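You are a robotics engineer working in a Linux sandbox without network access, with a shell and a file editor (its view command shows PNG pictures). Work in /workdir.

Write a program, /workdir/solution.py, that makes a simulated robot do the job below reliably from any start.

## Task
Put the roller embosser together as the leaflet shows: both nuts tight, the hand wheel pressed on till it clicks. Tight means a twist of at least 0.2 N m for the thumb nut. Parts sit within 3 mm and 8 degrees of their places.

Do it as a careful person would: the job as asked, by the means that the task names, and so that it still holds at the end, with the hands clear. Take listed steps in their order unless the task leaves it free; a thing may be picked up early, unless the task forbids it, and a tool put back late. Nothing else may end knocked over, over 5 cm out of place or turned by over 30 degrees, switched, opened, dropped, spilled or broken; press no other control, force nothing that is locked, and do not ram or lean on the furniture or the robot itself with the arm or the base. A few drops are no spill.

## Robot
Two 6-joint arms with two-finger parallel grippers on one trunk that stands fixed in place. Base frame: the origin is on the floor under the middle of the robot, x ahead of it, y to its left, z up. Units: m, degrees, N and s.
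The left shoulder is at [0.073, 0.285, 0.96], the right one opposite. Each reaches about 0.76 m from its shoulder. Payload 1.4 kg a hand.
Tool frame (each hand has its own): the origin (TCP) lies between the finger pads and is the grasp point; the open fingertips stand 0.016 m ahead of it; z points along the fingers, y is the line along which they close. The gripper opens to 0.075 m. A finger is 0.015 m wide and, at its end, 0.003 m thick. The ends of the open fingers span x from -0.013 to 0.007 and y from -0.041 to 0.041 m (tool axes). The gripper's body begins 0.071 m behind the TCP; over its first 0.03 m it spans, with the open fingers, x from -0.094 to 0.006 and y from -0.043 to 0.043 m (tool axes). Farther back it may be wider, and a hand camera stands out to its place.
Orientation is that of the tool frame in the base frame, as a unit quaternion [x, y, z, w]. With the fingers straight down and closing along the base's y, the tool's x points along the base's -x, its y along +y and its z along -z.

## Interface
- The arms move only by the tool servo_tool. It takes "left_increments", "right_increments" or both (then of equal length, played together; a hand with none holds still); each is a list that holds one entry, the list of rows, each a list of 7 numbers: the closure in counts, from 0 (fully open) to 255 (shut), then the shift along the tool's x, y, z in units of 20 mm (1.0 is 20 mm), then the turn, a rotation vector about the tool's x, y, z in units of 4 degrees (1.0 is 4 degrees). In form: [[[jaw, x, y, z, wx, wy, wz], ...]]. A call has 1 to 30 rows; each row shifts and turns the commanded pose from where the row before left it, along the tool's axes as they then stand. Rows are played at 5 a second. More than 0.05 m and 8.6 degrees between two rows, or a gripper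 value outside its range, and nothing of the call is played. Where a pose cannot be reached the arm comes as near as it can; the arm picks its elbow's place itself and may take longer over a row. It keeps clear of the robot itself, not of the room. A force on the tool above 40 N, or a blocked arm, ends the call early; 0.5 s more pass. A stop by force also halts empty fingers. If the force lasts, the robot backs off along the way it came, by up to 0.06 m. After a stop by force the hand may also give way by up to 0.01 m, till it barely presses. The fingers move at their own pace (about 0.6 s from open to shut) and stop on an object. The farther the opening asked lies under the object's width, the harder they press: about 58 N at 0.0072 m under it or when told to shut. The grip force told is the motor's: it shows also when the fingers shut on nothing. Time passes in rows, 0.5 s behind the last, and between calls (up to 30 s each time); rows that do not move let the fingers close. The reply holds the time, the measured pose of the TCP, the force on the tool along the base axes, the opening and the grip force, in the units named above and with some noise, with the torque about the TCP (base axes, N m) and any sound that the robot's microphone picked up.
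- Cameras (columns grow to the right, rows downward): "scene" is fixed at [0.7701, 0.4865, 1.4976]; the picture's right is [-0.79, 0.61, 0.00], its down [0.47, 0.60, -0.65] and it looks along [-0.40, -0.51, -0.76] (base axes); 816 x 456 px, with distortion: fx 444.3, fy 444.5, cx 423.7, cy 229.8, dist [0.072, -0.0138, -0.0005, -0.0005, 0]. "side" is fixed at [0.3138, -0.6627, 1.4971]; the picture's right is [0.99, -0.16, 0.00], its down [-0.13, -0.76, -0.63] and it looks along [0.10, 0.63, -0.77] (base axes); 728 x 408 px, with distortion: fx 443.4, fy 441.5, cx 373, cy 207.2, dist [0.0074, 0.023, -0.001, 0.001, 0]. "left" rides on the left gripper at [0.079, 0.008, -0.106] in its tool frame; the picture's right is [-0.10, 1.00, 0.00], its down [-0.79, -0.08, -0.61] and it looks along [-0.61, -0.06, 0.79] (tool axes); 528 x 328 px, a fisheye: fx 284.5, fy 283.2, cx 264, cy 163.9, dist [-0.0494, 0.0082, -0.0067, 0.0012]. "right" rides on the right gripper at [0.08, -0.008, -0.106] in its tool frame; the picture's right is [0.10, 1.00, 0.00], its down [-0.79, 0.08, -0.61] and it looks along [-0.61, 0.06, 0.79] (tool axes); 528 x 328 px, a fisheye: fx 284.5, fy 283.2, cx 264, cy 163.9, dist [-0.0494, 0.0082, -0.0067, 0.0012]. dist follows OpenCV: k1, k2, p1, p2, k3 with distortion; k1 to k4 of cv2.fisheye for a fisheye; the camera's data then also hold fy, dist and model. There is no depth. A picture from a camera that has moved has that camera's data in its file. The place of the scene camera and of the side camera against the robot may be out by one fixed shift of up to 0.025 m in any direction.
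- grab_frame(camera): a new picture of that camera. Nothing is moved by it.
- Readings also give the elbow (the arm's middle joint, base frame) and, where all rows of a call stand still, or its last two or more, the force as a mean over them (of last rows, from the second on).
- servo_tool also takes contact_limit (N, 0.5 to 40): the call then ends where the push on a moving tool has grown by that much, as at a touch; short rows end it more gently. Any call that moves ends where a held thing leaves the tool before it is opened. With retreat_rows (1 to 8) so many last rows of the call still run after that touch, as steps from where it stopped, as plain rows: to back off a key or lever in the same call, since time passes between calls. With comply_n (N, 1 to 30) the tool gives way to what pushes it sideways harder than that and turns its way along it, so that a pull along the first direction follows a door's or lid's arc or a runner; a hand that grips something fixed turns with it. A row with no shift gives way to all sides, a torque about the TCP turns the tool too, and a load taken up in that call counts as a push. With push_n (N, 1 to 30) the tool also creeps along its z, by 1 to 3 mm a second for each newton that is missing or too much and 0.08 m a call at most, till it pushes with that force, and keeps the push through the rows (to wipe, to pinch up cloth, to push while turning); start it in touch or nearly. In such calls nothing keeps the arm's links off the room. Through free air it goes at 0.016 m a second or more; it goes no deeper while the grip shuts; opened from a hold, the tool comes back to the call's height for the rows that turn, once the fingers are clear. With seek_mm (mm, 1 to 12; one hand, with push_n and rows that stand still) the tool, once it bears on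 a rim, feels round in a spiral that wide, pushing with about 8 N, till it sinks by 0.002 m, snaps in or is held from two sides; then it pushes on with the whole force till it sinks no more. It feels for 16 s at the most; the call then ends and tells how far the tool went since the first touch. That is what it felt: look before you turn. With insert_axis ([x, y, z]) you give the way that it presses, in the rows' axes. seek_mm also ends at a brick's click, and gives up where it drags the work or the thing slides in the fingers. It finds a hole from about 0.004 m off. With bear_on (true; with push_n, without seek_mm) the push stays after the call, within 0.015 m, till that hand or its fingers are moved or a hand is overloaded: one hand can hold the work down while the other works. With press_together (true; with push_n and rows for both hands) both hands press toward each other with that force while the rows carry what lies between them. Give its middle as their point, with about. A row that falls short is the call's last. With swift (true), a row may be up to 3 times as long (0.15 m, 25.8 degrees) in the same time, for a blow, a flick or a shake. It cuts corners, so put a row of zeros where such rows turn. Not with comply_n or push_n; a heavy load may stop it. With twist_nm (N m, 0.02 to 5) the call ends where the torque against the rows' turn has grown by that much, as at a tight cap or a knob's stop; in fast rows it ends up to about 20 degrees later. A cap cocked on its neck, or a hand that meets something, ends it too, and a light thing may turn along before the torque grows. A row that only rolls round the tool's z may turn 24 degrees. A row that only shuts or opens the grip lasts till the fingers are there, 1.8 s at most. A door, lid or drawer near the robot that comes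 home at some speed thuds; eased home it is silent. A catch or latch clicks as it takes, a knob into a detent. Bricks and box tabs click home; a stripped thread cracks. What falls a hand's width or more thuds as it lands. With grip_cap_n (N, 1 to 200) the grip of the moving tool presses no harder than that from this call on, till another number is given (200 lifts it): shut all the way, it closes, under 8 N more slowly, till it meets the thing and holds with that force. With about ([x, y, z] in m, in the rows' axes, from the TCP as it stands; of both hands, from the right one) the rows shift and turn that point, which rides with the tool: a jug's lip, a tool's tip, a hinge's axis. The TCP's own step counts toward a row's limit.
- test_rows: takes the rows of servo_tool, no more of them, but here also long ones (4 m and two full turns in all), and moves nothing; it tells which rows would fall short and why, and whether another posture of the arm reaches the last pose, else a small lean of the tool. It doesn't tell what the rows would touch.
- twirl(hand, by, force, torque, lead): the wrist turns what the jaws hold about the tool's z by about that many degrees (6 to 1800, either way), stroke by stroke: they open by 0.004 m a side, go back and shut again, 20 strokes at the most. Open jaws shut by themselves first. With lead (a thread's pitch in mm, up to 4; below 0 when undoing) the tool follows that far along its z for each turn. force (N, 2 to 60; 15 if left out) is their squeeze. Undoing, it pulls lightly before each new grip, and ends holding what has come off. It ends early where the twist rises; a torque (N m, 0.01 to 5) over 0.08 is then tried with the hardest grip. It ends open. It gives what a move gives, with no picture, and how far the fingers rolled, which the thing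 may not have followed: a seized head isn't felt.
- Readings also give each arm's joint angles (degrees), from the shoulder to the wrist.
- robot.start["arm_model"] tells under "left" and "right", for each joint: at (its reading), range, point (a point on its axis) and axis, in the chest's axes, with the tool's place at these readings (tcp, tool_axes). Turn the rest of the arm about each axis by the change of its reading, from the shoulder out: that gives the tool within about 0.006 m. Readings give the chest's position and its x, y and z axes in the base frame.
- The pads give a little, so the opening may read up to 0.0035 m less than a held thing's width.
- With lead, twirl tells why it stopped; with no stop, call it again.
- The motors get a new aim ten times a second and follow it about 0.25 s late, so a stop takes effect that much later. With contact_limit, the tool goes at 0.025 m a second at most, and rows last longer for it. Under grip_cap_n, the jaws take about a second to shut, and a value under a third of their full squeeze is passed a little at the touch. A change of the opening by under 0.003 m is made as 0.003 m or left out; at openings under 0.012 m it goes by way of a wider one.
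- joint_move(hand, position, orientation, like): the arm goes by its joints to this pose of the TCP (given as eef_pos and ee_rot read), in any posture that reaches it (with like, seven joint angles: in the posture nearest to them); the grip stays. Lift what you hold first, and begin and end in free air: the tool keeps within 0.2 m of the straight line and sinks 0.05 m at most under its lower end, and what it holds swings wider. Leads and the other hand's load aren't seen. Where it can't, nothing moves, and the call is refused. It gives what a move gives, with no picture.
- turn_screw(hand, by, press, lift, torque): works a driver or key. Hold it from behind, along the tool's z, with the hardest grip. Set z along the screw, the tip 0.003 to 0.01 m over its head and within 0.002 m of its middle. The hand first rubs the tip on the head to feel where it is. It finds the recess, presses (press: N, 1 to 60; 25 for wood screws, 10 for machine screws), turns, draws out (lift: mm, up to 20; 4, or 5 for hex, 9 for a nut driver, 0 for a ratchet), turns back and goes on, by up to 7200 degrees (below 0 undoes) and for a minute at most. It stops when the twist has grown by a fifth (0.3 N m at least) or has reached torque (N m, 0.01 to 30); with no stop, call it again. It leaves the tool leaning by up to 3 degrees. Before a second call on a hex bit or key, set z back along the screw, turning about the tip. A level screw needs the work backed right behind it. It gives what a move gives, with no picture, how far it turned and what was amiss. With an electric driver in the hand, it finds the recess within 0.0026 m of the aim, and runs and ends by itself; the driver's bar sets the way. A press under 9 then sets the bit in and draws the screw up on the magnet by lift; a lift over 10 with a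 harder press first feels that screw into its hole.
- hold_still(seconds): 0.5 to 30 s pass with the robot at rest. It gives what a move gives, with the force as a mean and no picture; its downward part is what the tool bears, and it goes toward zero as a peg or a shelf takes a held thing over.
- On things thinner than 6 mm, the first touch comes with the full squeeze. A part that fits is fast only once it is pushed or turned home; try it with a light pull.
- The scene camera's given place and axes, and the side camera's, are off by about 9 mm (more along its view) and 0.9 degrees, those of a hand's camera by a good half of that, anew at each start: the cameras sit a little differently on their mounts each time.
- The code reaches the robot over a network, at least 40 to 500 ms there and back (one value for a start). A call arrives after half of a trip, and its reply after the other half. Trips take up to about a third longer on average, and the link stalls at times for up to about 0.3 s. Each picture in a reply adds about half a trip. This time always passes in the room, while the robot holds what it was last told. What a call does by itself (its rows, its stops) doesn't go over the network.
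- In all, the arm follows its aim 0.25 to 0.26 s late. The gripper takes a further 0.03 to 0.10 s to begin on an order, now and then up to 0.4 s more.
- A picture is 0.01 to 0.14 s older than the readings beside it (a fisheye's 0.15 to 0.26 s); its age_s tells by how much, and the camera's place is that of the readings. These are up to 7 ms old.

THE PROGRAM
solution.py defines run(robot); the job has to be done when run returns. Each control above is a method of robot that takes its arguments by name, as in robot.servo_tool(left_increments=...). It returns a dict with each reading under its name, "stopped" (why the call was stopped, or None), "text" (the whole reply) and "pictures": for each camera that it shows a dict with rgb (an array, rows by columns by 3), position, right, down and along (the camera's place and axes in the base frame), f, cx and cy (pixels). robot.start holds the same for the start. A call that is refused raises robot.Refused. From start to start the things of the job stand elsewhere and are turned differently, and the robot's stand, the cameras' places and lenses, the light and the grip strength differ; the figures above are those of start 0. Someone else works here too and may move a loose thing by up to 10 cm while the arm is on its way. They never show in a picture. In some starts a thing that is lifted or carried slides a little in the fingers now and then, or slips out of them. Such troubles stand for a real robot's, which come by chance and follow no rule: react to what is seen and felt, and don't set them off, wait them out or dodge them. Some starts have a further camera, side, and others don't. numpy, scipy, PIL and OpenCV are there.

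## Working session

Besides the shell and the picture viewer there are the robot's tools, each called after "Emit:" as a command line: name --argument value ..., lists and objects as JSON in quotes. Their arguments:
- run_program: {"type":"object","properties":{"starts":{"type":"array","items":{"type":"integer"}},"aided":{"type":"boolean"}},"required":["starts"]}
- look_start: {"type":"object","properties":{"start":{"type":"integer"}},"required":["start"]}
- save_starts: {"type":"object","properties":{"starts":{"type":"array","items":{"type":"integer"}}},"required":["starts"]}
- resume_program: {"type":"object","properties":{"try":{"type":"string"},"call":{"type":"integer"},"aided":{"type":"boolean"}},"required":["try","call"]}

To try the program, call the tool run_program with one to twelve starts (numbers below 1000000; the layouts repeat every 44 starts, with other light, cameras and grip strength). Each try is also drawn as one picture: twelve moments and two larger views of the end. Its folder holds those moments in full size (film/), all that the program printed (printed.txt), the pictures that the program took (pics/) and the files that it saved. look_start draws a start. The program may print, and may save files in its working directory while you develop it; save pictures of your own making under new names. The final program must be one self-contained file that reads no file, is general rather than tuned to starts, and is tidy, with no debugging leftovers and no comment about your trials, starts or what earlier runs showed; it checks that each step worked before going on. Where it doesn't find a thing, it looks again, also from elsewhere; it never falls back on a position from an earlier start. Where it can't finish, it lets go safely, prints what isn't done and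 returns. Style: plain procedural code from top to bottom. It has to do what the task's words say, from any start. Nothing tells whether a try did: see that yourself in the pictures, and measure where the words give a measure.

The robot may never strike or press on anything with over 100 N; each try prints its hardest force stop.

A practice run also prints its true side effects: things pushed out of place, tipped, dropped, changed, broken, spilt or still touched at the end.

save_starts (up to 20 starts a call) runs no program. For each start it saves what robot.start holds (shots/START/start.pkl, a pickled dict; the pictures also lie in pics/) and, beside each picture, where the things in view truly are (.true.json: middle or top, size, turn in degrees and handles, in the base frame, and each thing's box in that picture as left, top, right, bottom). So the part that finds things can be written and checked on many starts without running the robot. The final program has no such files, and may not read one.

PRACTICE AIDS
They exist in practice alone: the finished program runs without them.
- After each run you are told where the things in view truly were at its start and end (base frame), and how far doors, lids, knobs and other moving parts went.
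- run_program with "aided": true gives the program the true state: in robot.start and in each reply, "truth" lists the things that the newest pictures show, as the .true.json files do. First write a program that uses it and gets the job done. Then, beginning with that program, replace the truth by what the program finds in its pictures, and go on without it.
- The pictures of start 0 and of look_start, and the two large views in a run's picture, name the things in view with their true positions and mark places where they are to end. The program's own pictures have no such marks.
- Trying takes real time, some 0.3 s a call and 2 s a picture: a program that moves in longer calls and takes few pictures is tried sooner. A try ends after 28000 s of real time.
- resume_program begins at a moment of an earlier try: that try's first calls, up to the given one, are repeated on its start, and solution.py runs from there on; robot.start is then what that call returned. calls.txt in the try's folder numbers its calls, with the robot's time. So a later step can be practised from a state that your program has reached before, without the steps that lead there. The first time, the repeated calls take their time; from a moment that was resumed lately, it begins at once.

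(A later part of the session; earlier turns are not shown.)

Emit:
run_program --starts '[576,581,582,583,584,587,590,591,593,597,598,599]' --aided true

```text
start 576: the program ran to its end; ended at 1239 s after 697 calls; force stops 0; side effects: none; picture: runs/039_start576/film.png
truly, at the start (base frame, m): embosser frame middle [0.492, 0.115, 0.805], turned -167.0 degrees; half bearing middle [0.384, -0.196, 0.756], turned -177.0 degrees; double bearing middle [0.394, -0.022, 0.764], turned 25.0 degrees; half bearing middle [0.34, -0.242, 0.756], turned -90.0 degrees; spring pad middle [0.316, -0.135, 0.755], turned -112.0 degrees; half bearing middle [0.407, -0.291, 0.752], turned 115.0 degrees; double bearing middle [0.348, -0.306, 0.755], turned 87.0 degrees; half bearing middle [0.406, -0.08, 0.756], turned -90.0 degrees; spring pad middle [0.436, -0.178, 0.755], turned 107.0 degrees; rubber roller middle [0.354, 0.341, 0.764], turned 0.0 degrees; flower roller middle [0.431, 0.35, 0.764], turned -180.0 degrees; top bridge middle [0.601, 0.374, 0.752], turned -174.0 degrees; feed plate middle [0.55, -0.17, 0.762], turned -90.0 degrees; thumb nut middle [0.468, -0.238, 0.754], turned -172.0 degrees; thumb nut middle [0.49, -0.278, 0.754], turned -87.0 degrees; hand wheel middle [0.476, -0.09, 0.773], turned -180.0 degrees
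truly, at the end (base frame, m): embosser frame middle [0.404, 0.086, 0.805], turned 124.0 degrees; half bearing middle [0.434, 0.009, 0.78], turned 124.0 degrees; double bearing middle [0.345, 0.143, 0.802], turned 124.0 degrees; half bearing middle [0.434, 0.009, 0.824], turned -56.0 degrees; half bearing middle [0.346, 0.143, 0.78], turned 124.0 degrees; double bearing middle [0.434, 0.009, 0.802], turned 124.0 degrees; half bearing middle [0.345, 0.143, 0.824], turned 124.0 degrees; spring pad middle [0.434, 0.01, 0.837], turned 123.0 degrees; rubber roller middle [0.385, 0.085, 0.786], turned -146.0 degrees; flower roller middle [0.389, 0.077, 0.817], turned -146.0 degrees; top bridge middle [0.389, 0.076, 0.847], turned 124.0 degrees; feed plate middle [0.433, 0.105, 0.802], turned -56.0 degrees; thumb nut middle [0.452, 0.021, 0.855], turned 80.0 degrees; thumb nut middle [0.328, 0.131, 0.855], turned 34.0 degrees; hand wheel middle [0.466, -0.015, 0.756], turned -48.0 degrees; burnisher middle [0.335, -0.59, 0.752], turned -86.0 degrees
Stopped: the hand wheel can't be taken where it lies
Not done: hand wheel

start 581: the program ran to its end; ended at 980 s after 699 calls; force stops 0; side effects: none; picture: runs/039_start581/film.png
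truly, at the start (base frame, m): embosser frame middle [0.527, -0.049, 0.805], turned 89.0 degrees; half bearing middle [0.618, -0.377, 0.753], turned -13.0 degrees; double bearing middle [0.336, -0.149, 0.755], turned 76.0 degrees; half bearing middle [0.405, -0.329, 0.756], turned -90.0 degrees; spring pad middle [0.442, -0.407, 0.746], turned 140.0 degrees; half bearing middle [0.405, -0.275, 0.756], turned -90.0 degrees; double bearing middle [0.365, -0.396, 0.755], turned -177.0 degrees; half bearing middle [0.472, -0.167, 0.756], turned -90.0 degrees; spring pad middle [0.463, -0.338, 0.755], turned 74.0 degrees; rubber roller middle [0.421, 0.253, 0.764], turned 0.0 degrees; flower roller middle [0.498, 0.262, 0.764], turned 180.0 degrees; top bridge middle [0.647, 0.207, 0.752], turned -84.0 degrees; feed plate middle [0.615, -0.258, 0.762], turned -90.0 degrees; thumb nut middle [0.518, -0.36, 0.754], turned 104.0 degrees; thumb nut middle [0.513, -0.238, 0.754], turned 73.0 degrees; hand wheel middle [0.541, -0.178, 0.773], turned 180.0 degrees
truly, at the end (base frame, m): embosser frame middle [0.426, -0.001, 0.805], turned 119.0 degrees; half bearing middle [0.372, 0.061, 0.78], turned -61.0 degrees; double bearing middle [0.449, -0.08, 0.802], turned 119.0 degrees; half bearing middle [0.449, -0.08, 0.824], turned -61.0 degrees; spring pad middle [0.372, 0.06, 0.837], turned 119.0 degrees; half bearing middle [0.449, -0.079, 0.78], turned -61.0 degrees; double bearing middle [0.371, 0.061, 0.802], turned -61.0 degrees; half bearing middle [0.372, 0.061, 0.824], turned -61.0 degrees; spring pad middle [0.449, -0.08, 0.837], turned 119.0 degrees; rubber roller middle [0.405, 0.0, 0.786], turned 29.0 degrees; flower roller middle [0.41, -0.009, 0.817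], turned -151.0 degrees; top bridge middle [0.41, -0.01, 0.847], turned 119.0 degrees; feed plate middle [0.456, 0.015, 0.802], turned -61.0 degrees; thumb nut middle [0.353, 0.05, 0.855], turned 149.0 degrees; thumb nut middle [0.467, -0.069, 0.855], turned 150.0 degrees; hand wheel middle [0.523, -0.121, 0.756], turned 129.0 degrees
Stopped: the hand wheel can't be taken where it lies
Not done: hand wheel

start 582: the program ran to its end; ended at 1023 s after 685 calls; force stops 0; side effects: none; picture: runs/039_start582/film.png
truly, at the start (base frame, m): embosser frame middle [0.474, 0.07, 0.805], turned -77.0 degrees; half bearing middle [0.527, -0.304, 0.747], turned 133.0 degrees; double bearing middle [0.399, 0.212, 0.764], turned 0.0 degrees; half bearing middle [0.432, -0.23, 0.756], turned -89.0 degrees; spring pad middle [0.413, -0.167, 0.755], turned 32.0 degrees; half bearing middle [0.566, -0.237, 0.756], turned -39.0 degrees; double bearing middle [0.642, -0.269, 0.76], turned -174.0 degrees; half bearing middle [0.496, -0.067, 0.756], turned -89.0 degrees; spring pad middle [0.497, -0.175, 0.755], turned -89.0 degrees; rubber roller middle [0.439, 0.352, 0.764], turned 1.0 degrees; flower roller middle [0.516, 0.363, 0.764], turned -179.0 degrees; top bridge middle [0.696, 0.396, 0.751], turned -178.0 degrees; feed plate middle [0.641, -0.156, 0.762], turned -89.0 degrees; thumb nut middle [0.586, -0.132, 0.754], turned -78.0 degrees; thumb nut middle [0.474, -0.309, 0.745], turned 119.0 degrees; hand wheel middle [0.566, -0.077, 0.773], turned -179.0 degrees
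truly, at the end (base frame, m): embosser frame middle [0.444, 0.051, 0.805], turned 123.0 degrees; half bearing middle [0.474, -0.026, 0.78], turned 123.0 degrees; double bearing middle [0.474, -0.026, 0.802], turned 123.0 degrees; half bearing middle [0.386, 0.108, 0.824], turned -58.0 degrees; spring pad middle [0.386, 0.108, 0.837], turned 122.0 degrees; half bearing middle [0.386, 0.108, 0.78], turned -57.0 degrees; double bearing middle [0.386, 0.108, 0.802], turned -58.0 degrees; half bearing middle [0.474, -0.026, 0.824], turned -57.0 degrees; spring pad middle [0.474, -0.025, 0.837], turned -57.0 degrees; rubber roller middle [0.426, 0.048, 0.786], turned 33.0 degrees; flower roller middle [0.431, 0.04, 0.817], turned 33.0 degrees; top bridge middle [0.431, 0.041, 0.847], turned 123.0 degrees; feed plate middle [0.474, 0.069, 0.802], turned -56.0 degrees; thumb nut middle [0.368, 0.097, 0.855], turned -53.0 degrees; thumb nut middle [0.491, -0.014, 0.855], turned -31.0 degrees; hand wheel middle [0.373, 0.127, 0.786], turned -146.0 degrees

start 583: the program ran to its end; ended at 1591 s after 1109 calls; force stops 0; side effects: none; picture: runs/039_start583/film.png
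truly, at the start (base frame, m): embosser frame middle [0.416, 0.004, 0.805], turned -173.0 degrees; half bearing middle [0.392, -0.294, 0.756], turned 124.0 degrees; double bearing middle [0.289, -0.084, 0.755], turned 2.0 degrees; half bearing middle [0.34, -0.292, 0.756], turned -90.0 degrees; spring pad middle [0.483, -0.365, 0.746], turned -113.0 degrees; half bearing middle [0.356, -0.232, 0.756], turned -78.0 degrees; double bearing middle [0.483, -0.292, 0.764], turned 145.0 degrees; half bearing middle [0.406, -0.13, 0.756], turned -90.0 degrees; spring pad middle [0.485, -0.176, 0.755], turned -118.0 degrees; rubber roller middle [0.354, 0.29, 0.764], turned 0.0 degrees; flower roller middle [0.431, 0.3, 0.764], turned -180.0 degrees; top bridge middle [0.54, 0.331, 0.758], turned -117.0 degrees; feed plate middle [0.55, -0.22, 0.762], turned -90.0 degrees; thumb nut middle [0.344, -0.345, 0.745], turned -163.0 degrees; thumb nut middle [0.417, -0.354, 0.745], turned -72.0 degrees; hand wheel middle [0.476, -0.14, 0.773], turned -180.0 degrees
truly, at the end (base frame, m): embosser frame middle [0.406, 0.03, 0.805], turned 122.0 degrees; half bearing middle [0.349, 0.088, 0.78], turned 122.0 degrees; double bearing middle [0.349, 0.089, 0.802], turned 122.0 degrees; half bearing middle [0.434, -0.047, 0.824], turned -58.0 degrees; spring pad middle [0.434, -0.047, 0.837], turned -57.0 degrees; half bearing middle [0.435, -0.047, 0.78], turned -58.0 degrees; double bearing middle [0.435, -0.047, 0.802], turned 122.0 degrees; half bearing middle [0.349, 0.088, 0.824], turned -58.0 degrees; spring pad middle [0.349, 0.088, 0.837], turned -58.0 degrees; rubber roller middle [0.387, 0.029, 0.786], turned -147.0 degrees; flower roller middle [0.392, 0.021, 0.817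], turned 32.0 degrees; top bridge middle [0.391, 0.021, 0.847], turned 122.0 degrees; feed plate middle [0.436, 0.048, 0.802], turned -57.0 degrees; thumb nut middle [0.331, 0.077, 0.855], turned -148.0 degrees; thumb nut middle [0.452, -0.036, 0.855], turned -88.0 degrees; hand wheel middle [0.335, 0.11, 0.786], turned 33.0 degrees
Stopped: the hand wheel did not go in
Not done: hand wheel

start 584: the program ran to its end; ended at 972 s after 633 calls; force stops 0; side effects: none; picture: runs/039_start584/film.png
truly, at the start (base frame, m): embosser frame middle [0.591, 0.02, 0.805], turned -80.0 degrees; half bearing middle [0.521, -0.177, 0.756], turned 15.0 degrees; double bearing middle [0.411, 0.047, 0.764], turned -54.0 degrees; half bearing middle [0.435, -0.269, 0.756], turned -91.0 degrees; spring pad middle [0.465, -0.188, 0.755], turned -120.0 degrees; half bearing middle [0.425, -0.361, 0.747], turned -20.0 degrees; double bearing middle [0.533, -0.243, 0.764], turned -26.0 degrees; half bearing middle [0.504, -0.109, 0.756], turned -91.0 degrees; spring pad middle [0.559, -0.363, 0.746], turned -55.0 degrees; rubber roller middle [0.459, 0.313, 0.764], turned -1.0 degrees; flower roller middle [0.536, 0.321, 0.764], turned 179.0 degrees; top bridge middle [0.647, 0.291, 0.758], turned -128.0 degrees; feed plate middle [0.646, -0.201, 0.762], turned -91.0 degrees; thumb nut middle [0.593, -0.184, 0.754], turned 174.0 degrees; thumb nut middle [0.494, -0.353, 0.745], turned 127.0 degrees; hand wheel middle [0.573, -0.12, 0.773], turned 179.0 degrees
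truly, at the end (base frame, m): embosser frame middle [0.458, 0.056, 0.805], turned 123.0 degrees; half bearing middle [0.399, 0.114, 0.78], turned 123.0 degrees; double bearing middle [0.487, -0.021, 0.802], turned -57.0 degrees; half bearing middle [0.487, -0.021, 0.824], turned -57.0 degrees; spring pad middle [0.487, -0.021, 0.837], turned -56.0 degrees; half bearing middle [0.487, -0.021, 0.78], turned -57.0 degrees; double bearing middle [0.4, 0.114, 0.802], turned -58.0 degrees; half bearing middle [0.4, 0.114, 0.824], turned -58.0 degrees; spring pad middle [0.4, 0.113, 0.837], turned -57.0 degrees; rubber roller middle [0.439, 0.053, 0.786], turned -147.0 degrees; flower roller middle [0.444, 0.046, 0.817], turned 33.0 degrees; top bridge middle [0.443, 0.045, 0.847], turned 123.0 degrees; feed plate middle [0.487, 0.074, 0.802], turned -57.0 degrees; thumb nut middle [0.382, 0.102, 0.855], turned 49.0 degrees; thumb nut middle [0.504, -0.009, 0.855], turned -57.0 degrees; hand wheel middle [0.388, 0.132, 0.786], turned 33.0 degrees

start 587: the program ran to its end; ended at 877 s after 420 calls; force stops 0; side effects: none; picture: runs/039_start587/film.png
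truly, at the start (base frame, m): embosser frame middle [0.376, 0.057, 0.805], turned 111.0 degrees; half bearing middle [0.393, -0.147, 0.756], turned -68.0 degrees; double bearing middle [0.614, -0.074, 0.76], turned -113.0 degrees; half bearing middle [0.34, -0.242, 0.756], turned -90.0 degrees; spring pad middle [0.34, -0.134, 0.755], turned -90.0 degrees; half bearing middle [0.481, -0.217, 0.756], turned 98.0 degrees; double bearing middle [0.512, -0.274, 0.764], turned 23.0 degrees; half bearing middle [0.406, -0.08, 0.756], turned -90.0 degrees; spring pad middle [0.409, -0.22, 0.755], turned -106.0 degrees; rubber roller middle [0.354, 0.341, 0.764], turned 0.0 degrees; flower roller middle [0.431, 0.35, 0.764], turned -180.0 degrees; top bridge middle [0.592, 0.421, 0.752], turned -115.0 degrees; feed plate middle [0.55, -0.17, 0.762], turned -90.0 degrees; thumb nut middle [0.48, -0.165, 0.754], turned 90.0 degrees; thumb nut middle [0.358, -0.314, 0.745], turned -72.0 degrees; hand wheel middle [0.476, -0.09, 0.773], turned -180.0 degrees
truly, at the end (base frame, m): embosser frame middle [0.405, 0.078, 0.805], turned 124.0 degrees; half bearing middle [0.436, 0.002, 0.78], turned -56.0 degrees; double bearing middle [0.631, 0.011, 0.749], turned 124.0 degrees; half bearing middle [0.34, -0.242, 0.756], turned -90.0 degrees; spring pad middle [0.34, -0.134, 0.755], turned -90.0 degrees; half bearing middle [0.347, 0.135, 0.78], turned 124.0 degrees; double bearing middle [0.435, 0.002, 0.802], turned 123.0 degrees; half bearing middle [0.406, -0.08, 0.756], turned -90.0 degrees; spring pad middle [0.409, -0.22, 0.755], turned -106.0 degrees; rubber roller middle [0.385, 0.077, 0.787], turned -146.0 degrees; flower roller middle [0.431, 0.35, 0.764],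 turned -180.0 degrees; top bridge middle [0.592, 0.421, 0.752], turned -115.0 degrees; feed plate middle [0.55, -0.17, 0.762], turned -90.0 degrees; thumb nut middle [0.48, -0.165, 0.754], turned 90.0 degrees; thumb nut middle [0.358, -0.314, 0.745], turned -72.0 degrees; hand wheel middle [0.476, -0.09, 0.773], turned -180.0 degrees
Stopped: the double bearing can't be taken where it lies
Not done: double bearing, flower roller, upper half bearing, upper half bearing, spring pad, spring pad, top bridge, thumb nut, thumb nut, feed plate, hand wheel

start 590: the program ran to its end; ended at 813 s after 521 calls; force stops 0; side effects: none; picture: runs/039_start590/film.png
truly, at the start (base frame, m): embosser frame middle [0.354, 0.09, 0.805], turned -79.0 degrees; half bearing middle [0.348, -0.264, 0.754], turned 130.0 degrees; double bearing middle [0.286, 0.217, 0.764], turned -90.0 degrees; half bearing middle [0.306, -0.222, 0.756], turned -88.0 degrees; spring pad middle [0.393, -0.235, 0.755], turned -156.0 degrees; half bearing middle [0.304, -0.169, 0.756], turned -88.0 degrees; double bearing middle [0.498, -0.307, 0.755], turned 65.0 degrees; half bearing middle [0.366, -0.058, 0.756], turned -88.0 degrees; spring pad middle [0.374, -0.182, 0.755], turned -99.0 degrees; rubber roller middle [0.297, 0.36, 0.764], turned 2.0 degrees; flower roller middle [0.373, 0.373, 0.764], turned -178.0 degrees; top bridge middle [0.464, 0.419, 0.758], turned 83.0 degrees; feed plate middle [0.513, -0.142, 0.762], turned -88.0 degrees; thumb nut middle [0.39, -0.136, 0.754], turned -55.0 degrees; thumb nut middle [0.451, -0.152, 0.754], turned -39.0 degrees; hand wheel middle [0.436, -0.065, 0.773], turned -178.0 degrees
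truly, at the end (base frame, m): embosser frame middle [0.415, 0.112, 0.805], turned 123.0 degrees; half bearing middle [0.444, 0.035, 0.78], turned 123.0 degrees; double bearing middle [0.356, 0.17, 0.802], turned -57.0 degrees; half bearing middle [0.356, 0.169, 0.78], turned 123.0 degrees; spring pad middle [0.393, -0.235, 0.755], turned -156.0 degrees; half bearing middle [0.444, 0.035, 0.829], turned -57.0 degrees; double bearing middle [0.444, 0.035, 0.802], turned 123.0 degrees; half bearing middle [0.662, -0.177, 0.747], turned 154.0 degrees; spring pad middle [0.374, -0.182, 0.755], turned -99.0 degrees; rubber roller middle [0.396, 0.109, 0.786], turned -147.0 degrees; flower roller middle [0.4, 0.101, 0.817], turned 33.0 degrees; top bridge middle [0.464, 0.419, 0.758], turned 83.0 degrees; feed plate middle [0.513, -0.142, 0.762], turned -88.0 degrees; thumb nut middle [0.39, -0.136, 0.754], turned -55.0 degrees; thumb nut middle [0.451, -0.152, 0.754], turned -39.0 degrees; hand wheel middle [0.436, -0.065, 0.773], turned -178.0 degrees
Stopped: the upper half bearing did not go in
Not done: upper half bearing, spring pad, spring pad, top bridge, thumb nut, thumb nut, feed plate, hand wheel

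start 591: the program ran to its end; ended at 697 s after 474 calls; force stops 0; side effects: none; picture: runs/039_start591/film.png
truly, at the start (base frame, m): embosser frame middle [0.312, 0.071, 0.805], turned 82.0 degrees; half bearing middle [0.323, -0.252, 0.756], turned 155.0 degrees; double bearing middle [0.239, -0.061, 0.764], turned 105.0 degrees; half bearing middle [0.24, -0.242, 0.756], turned -90.0 degrees; spring pad middle [0.227, -0.144, 0.755], turned -126.0 degrees; half bearing middle [0.325, -0.207, 0.756], turned 82.0 degrees; double bearing middle [0.269, -0.307, 0.755], turned -109.0 degrees; half bearing middle [0.306, -0.08, 0.756], turned -90.0 degrees; spring pad middle [0.471, -0.29, 0.746], turned -88.0 degrees; rubber roller middle [0.254, 0.34, 0.764], turned 0.0 degrees; flower roller middle [0.331, 0.35, 0.764], turned -180.0 degrees; top bridge middle [0.455, 0.418, 0.76], turned -44.0 degrees; feed plate middle [0.45, -0.17, 0.762], turned -90.0 degrees; thumb nut middle [0.288, -0.132, 0.754], turned -71.0 degrees; thumb nut middle [0.406, -0.311, 0.745], turned 143.0 degrees; hand wheel middle [0.376, -0.09, 0.773], turned -180.0 degrees
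truly, at the end (base frame, m): embosser frame middle [0.393, 0.084, 0.805], turned 112.0 degrees; half bearing middle [0.347, 0.152, 0.78], turned 112.0 degrees; double bearing middle [0.407, 0.003, 0.802], turned 112.0 degrees; half bearing middle [0.304, -0.123, 0.762], turned -54.0 degrees; spring pad middle [0.227, -0.144, 0.755], turned -126.0 degrees; half bearing middle [0.407, 0.003, 0.78], turned 112.0 degrees; double bearing middle [0.347, 0.152, 0.802], turned 112.0 degrees; half bearing middle [0.407, 0.003, 0.824], turned -68.0 degrees; spring pad middle [0.471, -0.29, 0.746], turned -88.0 degrees; rubber roller middle [0.373, 0.087, 0.786], turned -158.0 degrees; flower roller middle [0.377, 0.078, 0.817], turned 22.0 degrees; top bridge middle [0.455, 0.418, 0.76], turned -44.0 degrees; feed plate middle [0.45, -0.17, 0.762], turned -90.0 degrees; thumb nut middle [0.288, -0.132, 0.754], turned -71.0 degrees; thumb nut middle [0.406, -0.311, 0.745], turned 143.0 degrees; hand wheel middle [0.376, -0.09, 0.773], turned -180.0 degrees
Stopped: no upper half bearing was found
Not done: upper half bearing, spring pad, spring pad, top bridge, thumb nut, thumb nut, feed plate, hand wheel

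start 593: the program ran to its end; ended at 1014 s after 590 calls; force stops 0; side effects: none; picture: runs/039_start593/film.png
truly, at the start (base frame, m): embosser frame middle [0.325, 0.061, 0.805], turned -99.0 degrees; half bearing middle [0.228, -0.195, 0.756], turned -75.0 degrees; double bearing middle [0.486, 0.042, 0.764], turned 155.0 degrees; half bearing middle [0.24, -0.242, 0.756], turned -90.0 degrees; spring pad middle [0.308, -0.261, 0.755], turned 96.0 degrees; half bearing middle [0.277, -0.186, 0.756], turned -127.0 degrees; double bearing middle [0.337, -0.211, 0.764], turned 92.0 degrees; half bearing middle [0.306, -0.08, 0.756], turned -90.0 degrees; spring pad middle [0.21, -0.313, 0.746], turned -52.0 degrees; rubber roller middle [0.254, 0.34, 0.764], turned 0.0 degrees; flower roller middle [0.331, 0.35, 0.764], turned -180.0 degrees; top bridge middle [0.476, 0.428, 0.752], turned -99.0 degrees; feed plate middle [0.45, -0.17, 0.762], turned -90.0 degrees; thumb nut middle [0.338, -0.134, 0.754], turned -21.0 degrees; thumb nut middle [0.407, -0.285, 0.752], turned -58.0 degrees; hand wheel middle [0.376, -0.09, 0.773], turned -180.0 degrees
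truly, at the end (base frame, m): embosser frame middle [0.399, 0.088, 0.805], turned 120.0 degrees; half bearing middle [0.343, 0.148, 0.78], turned -60.0 degrees; double bearing middle [0.343, 0.149, 0.802], turned -60.0 degrees; half bearing middle [0.344, 0.148, 0.824], turned -61.0 degrees; spring pad middle [0.425, 0.01, 0.837], turned 120.0 degrees; half bearing middle [0.425, 0.01, 0.78], turned -60.0 degrees; double bearing middle [0.425, 0.01, 0.802], turned 120.0 degrees; half bearing middle [0.425, 0.01, 0.824], turned -60.0 degrees; spring pad middle [0.344, 0.148, 0.837], turned -60.0 degrees; rubber roller middle [0.38, 0.086, 0.786], turned 30.0 degrees; flower roller middle [0.384, 0.079, 0.817], turned 30.0 degrees; top bridge middle [0.385, 0.079, 0.847], turned 120.0 degrees; feed plate middle [0.429, 0.105, 0.802], turned -60.0 degrees; thumb nut middle [0.442, 0.021, 0.855], turned -102.0 degrees; thumb nut middle [0.325, 0.137, 0.855], turned 0.0 degrees; hand wheel middle [0.332, 0.168, 0.786], turned -150.0 degrees

start 597: the program ran to its end; ended at 975 s after 652 calls; force stops 0; side effects: none; picture: runs/039_start597/film.png
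truly, at the start (base frame, m): embosser frame middle [0.397, -0.057, 0.805], turned -2.0 degrees; half bearing middle [0.399, -0.364, 0.756], turned -18.0 degrees; double bearing middle [0.204, -0.067, 0.764], turned -62.0 degrees; half bearing middle [0.24, -0.342, 0.756], turned -90.0 degrees; spring pad middle [0.339, -0.227, 0.755], turned 167.0 degrees; half bearing middle [0.388, -0.412, 0.747], turned 175.0 degrees; double bearing middle [0.207, -0.411, 0.755], turned -148.0 degrees; half bearing middle [0.306, -0.18, 0.756], turned -90.0 degrees; spring pad middle [0.445, -0.405, 0.746], turned 53.0 degrees; rubber roller middle [0.254, 0.241, 0.764], turned 0.0 degrees; flower roller middle [0.331, 0.25, 0.764], turned -180.0 degrees; top bridge middle [0.438, 0.291, 0.758], turned 71.0 degrees; feed plate middle [0.45, -0.27, 0.762], turned -90.0 degrees; thumb nut middle [0.351, -0.343, 0.754], turned -163.0 degrees; thumb nut middle [0.299, -0.353, 0.754], turned -140.0 degrees; hand wheel middle [0.376, -0.19, 0.773], turned -180.0 degrees
truly, at the end (base frame, m): embosser frame middle [0.409, -0.004, 0.805], turned 112.0 degrees; half bearing middle [0.362, 0.064, 0.78], turned -68.0 degrees; double bearing middle [0.424, -0.085, 0.802], turned 112.0 degrees; half bearing middle [0.363, 0.064, 0.824], turned 112.0 degrees; spring pad middle [0.363, 0.063, 0.837], turned 113.0 degrees; half bearing middle [0.424, -0.085, 0.78], turned -68.0 degrees; double bearing middle [0.362, 0.064, 0.802], turned -68.0 degrees; half bearing middle [0.423, -0.085, 0.824], turned -68.0 degrees; spring pad middle [0.423, -0.085, 0.837], turned 112.0 degrees; rubber roller middle [0.39, -0.003, 0.786], turned -158.0 degrees; flower roller middle [0.393, -0.01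, 0.817], turned 22.0 degrees; top bridge middle [0.393, -0.011, 0.847], turned -68.0 degrees; feed plate middle [0.441, 0.009, 0.802], turned -67.0 degrees; thumb nut middle [0.343, 0.056, 0.855], turned -88.0 degrees; thumb nut middle [0.443, -0.077, 0.855], turned -126.0 degrees; hand wheel middle [0.354, 0.084, 0.786], turned -158.0 degrees

start 598: the program ran to its end; ended at 688 s after 372 calls; force stops 1, the hardest at 40 N; side effects: none; picture: runs/039_start598/film.png
truly, at the start (base frame, m): embosser frame middle [0.395, 0.075, 0.805], turned 111.0 degrees; half bearing middle [0.399, -0.132, 0.756], turned -90.0 degrees; double bearing middle [0.52, 0.008, 0.764], turned -29.0 degrees; half bearing middle [0.333, -0.24, 0.756], turned -90.0 degrees; spring pad middle [0.333, -0.132, 0.755], turned -90.0 degrees; half bearing middle [0.319, -0.29, 0.752], turned -125.0 degrees; double bearing middle [0.387, -0.207, 0.764], turned 48.0 degrees; half bearing middle [0.398, -0.078, 0.756], turned -90.0 degrees; spring pad middle [0.471, -0.226, 0.755], turned 119.0 degrees; rubber roller middle [0.345, 0.342, 0.764], turned 0.0 degrees; flower roller middle [0.422, 0.352, 0.764], turned -180.0 degrees; top bridge middle [0.555, 0.43, 0.759], turned -3.0 degrees; feed plate middle [0.543, -0.168, 0.762], turned -90.0 degrees; thumb nut middle [0.501, -0.274, 0.754], turned -52.0 degrees; thumb nut middle [0.557, -0.29, 0.749], turned 0.0 degrees; hand wheel middle [0.468, -0.088, 0.773], turned -180.0 degrees
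truly, at the end (base frame, m): embosser frame middle [0.401, 0.083, 0.805], turned 121.0 degrees; half bearing middle [0.428, 0.005, 0.78], turned -59.0 degrees; double bearing middle [0.428, 0.005, 0.802], turned -59.0 degrees; half bearing middle [0.436, -0.029, 0.756], turned -64.0 degrees; spring pad middle [0.333, -0.132, 0.755], turned -90.0 degrees; half bearing middle [0.345, 0.143, 0.78], turned -59.0 degrees; double bearing middle [0.345, 0.143, 0.802], turned 121.0 degrees; half bearing middle [0.427, 0.005, 0.824], turned -59.0 degrees; spring pad middle [0.471, -0.226, 0.755], turned 119.0 degrees; rubber roller middle [0.382, 0.082, 0.786], turned -149.0 degrees; flower roller middle [0.386, 0.074, 0.817], turned -149.0 degrees; top bridge middle [0.555, 0.431, 0.758], turned -4.0 degrees; feed plate middle [0.543, -0.168, 0.762], turned -90.0 degrees; thumb nut middle [0.501, -0.274, 0.754], turned -52.0 degrees; thumb nut middle [0.557, -0.29, 0.749], turned 0.0 degrees; hand wheel middle [0.468, -0.088, 0.773], turned -180.0 degrees
Stopped: the upper half bearing did not go in
Not done: upper half bearing, spring pad, spring pad, top bridge, thumb nut, thumb nut, feed plate, hand wheel

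start 599: the program ran to its end; ended at 1187 s after 709 calls; force stops 0; side effects: none; picture: runs/039_start599/film.png
truly, at the start (base frame, m): embosser frame middle [0.283, 0.046, 0.805], turned 174.0 degrees; half bearing middle [0.257, -0.189, 0.756], turned 24.0 degrees; double bearing middle [0.445, -0.031, 0.764], turned 103.0 degrees; half bearing middle [0.24, -0.292, 0.756], turned -90.0 degrees; spring pad middle [0.252, -0.363, 0.746], turned -133.0 degrees; half bearing middle [0.305, -0.252, 0.756], turned -19.0 degrees; double bearing middle [0.209, -0.194, 0.764], turned -17.0 degrees; half bearing middle [0.306, -0.13, 0.756], turned -90.0 degrees; spring pad middle [0.328, -0.308, 0.755], turned -80.0 degrees; rubber roller middle [0.254, 0.29, 0.764], turned 0.0 degrees; flower roller middle [0.331, 0.3, 0.764], turned -180.0 degrees; top bridge middle [0.469, 0.335, 0.758], turned 103.0 degrees; feed plate middle [0.45, -0.22, 0.762], turned -90.0 degrees; thumb nut middle [0.482, -0.362, 0.745], turned -42.0 degrees; thumb nut middle [0.308, -0.176, 0.754], turned -9.0 degrees; hand wheel middle [0.376, -0.14, 0.773], turned -180.0 degrees
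truly, at the end (base frame, m): embosser frame middle [0.397, 0.033, 0.805], turned 114.0 degrees; half bearing middle [0.414, -0.047, 0.78], turned 114.0 degrees; double bearing middle [0.414, -0.047, 0.802], turned 114.0 degrees; half bearing middle [0.348, 0.099, 0.78], turned -66.0 degrees; spring pad middle [0.348, 0.099, 0.837], turned -66.0 degrees; half bearing middle [0.348, 0.1, 0.824], turned 114.0 degrees; double bearing middle [0.348, 0.099, 0.802], turned -66.0 degrees; half bearing middle [0.414, -0.048, 0.824], turned 114.0 degrees; spring pad middle [0.413, -0.047, 0.837], turned -66.0 degrees; rubber roller middle [0.377, 0.034, 0.786], turned 24.0 degrees; flower roller middle [0.382, 0.025, 0.817], turned 24.0 degrees; top bridge middle [0.381, 0.027, 0.847], turned 114.0 degrees; feed plate middle [0.452, -0.22, 0.762], turned -92.0 degrees; thumb nut middle [0.482, -0.362, 0.745], turned -42.0 degrees; thumb nut middle [0.433, -0.038, 0.855], turned -85.0 degrees; hand wheel middle [0.405, -0.169, 0.76], turned -160.0 degrees
Stopped: the thumb nut did not go in
Not done: thumb nut, feed plate, hand wheel
```

```bash
cd /workdir; ls; wc -l src/*.py; cat solution.py; cat tools/summ.sh; ls runs | tail -30
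```

```text
pics
runs
scratch
shots
solution.py
src
start0
tools
   189 src/a_geom.py
   102 src/b_track.py
    93 src/c_arm.py
   103 src/d_parts.py
   188 src/e_fit.py
    93 src/f_find.py
   266 src/g_detect.py
   204 src/h_robot.py
   194 src/j_survey.py
   323 src/k_plan.py
   201 src/l_handle.py
   153 src/m_frame.py
   164 src/m_seat.py
    74 src/n_check.py
    90 src/n_nuts.py
    46 src/o_wheel.py
    89 src/p_build.py
  2572 total
import sys; sys.path.insert(0,'/workdir/tools')
from live import *
DROP.update(half=.2,double=.3,pad=.3,rubber=.5,flower=.5,bridge=.6,nut=.4,feed=.6,wheel=.7)
#!/bin/bash
# one-line events of a run's logs
for d in runs/$1_start*; do echo "== $d $(grep END $d/log.txt)"; grep -E "DROPPED|FORGET|MAKE ROOM|PLAN.*None|SEARCH|FAILED|SLIP|NOT SIT|STOPPED|take False|hover False|put_in False|home False|SCREWED|PRESSED|SET DOWN|Traceback|NOTE|HEARD|missing \['" $d/log.txt | grep -v "torque grew\|twist\|turn has grown" | cut -c1-${2:-130}; done
035_start1
035_start13
035_start3
035_start39
036_start104
036_start152
036_start176
036_start248
036_start270
036_start322
036_start374
036_start420
036_start469
036_start517
036_start569
036_start86
037_start176
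038_start569
039_start576
039_start581
039_start582
039_start583
039_start584
039_start587
039_start590
039_start591
039_start593
039_start597
039_start598
039_start599
```

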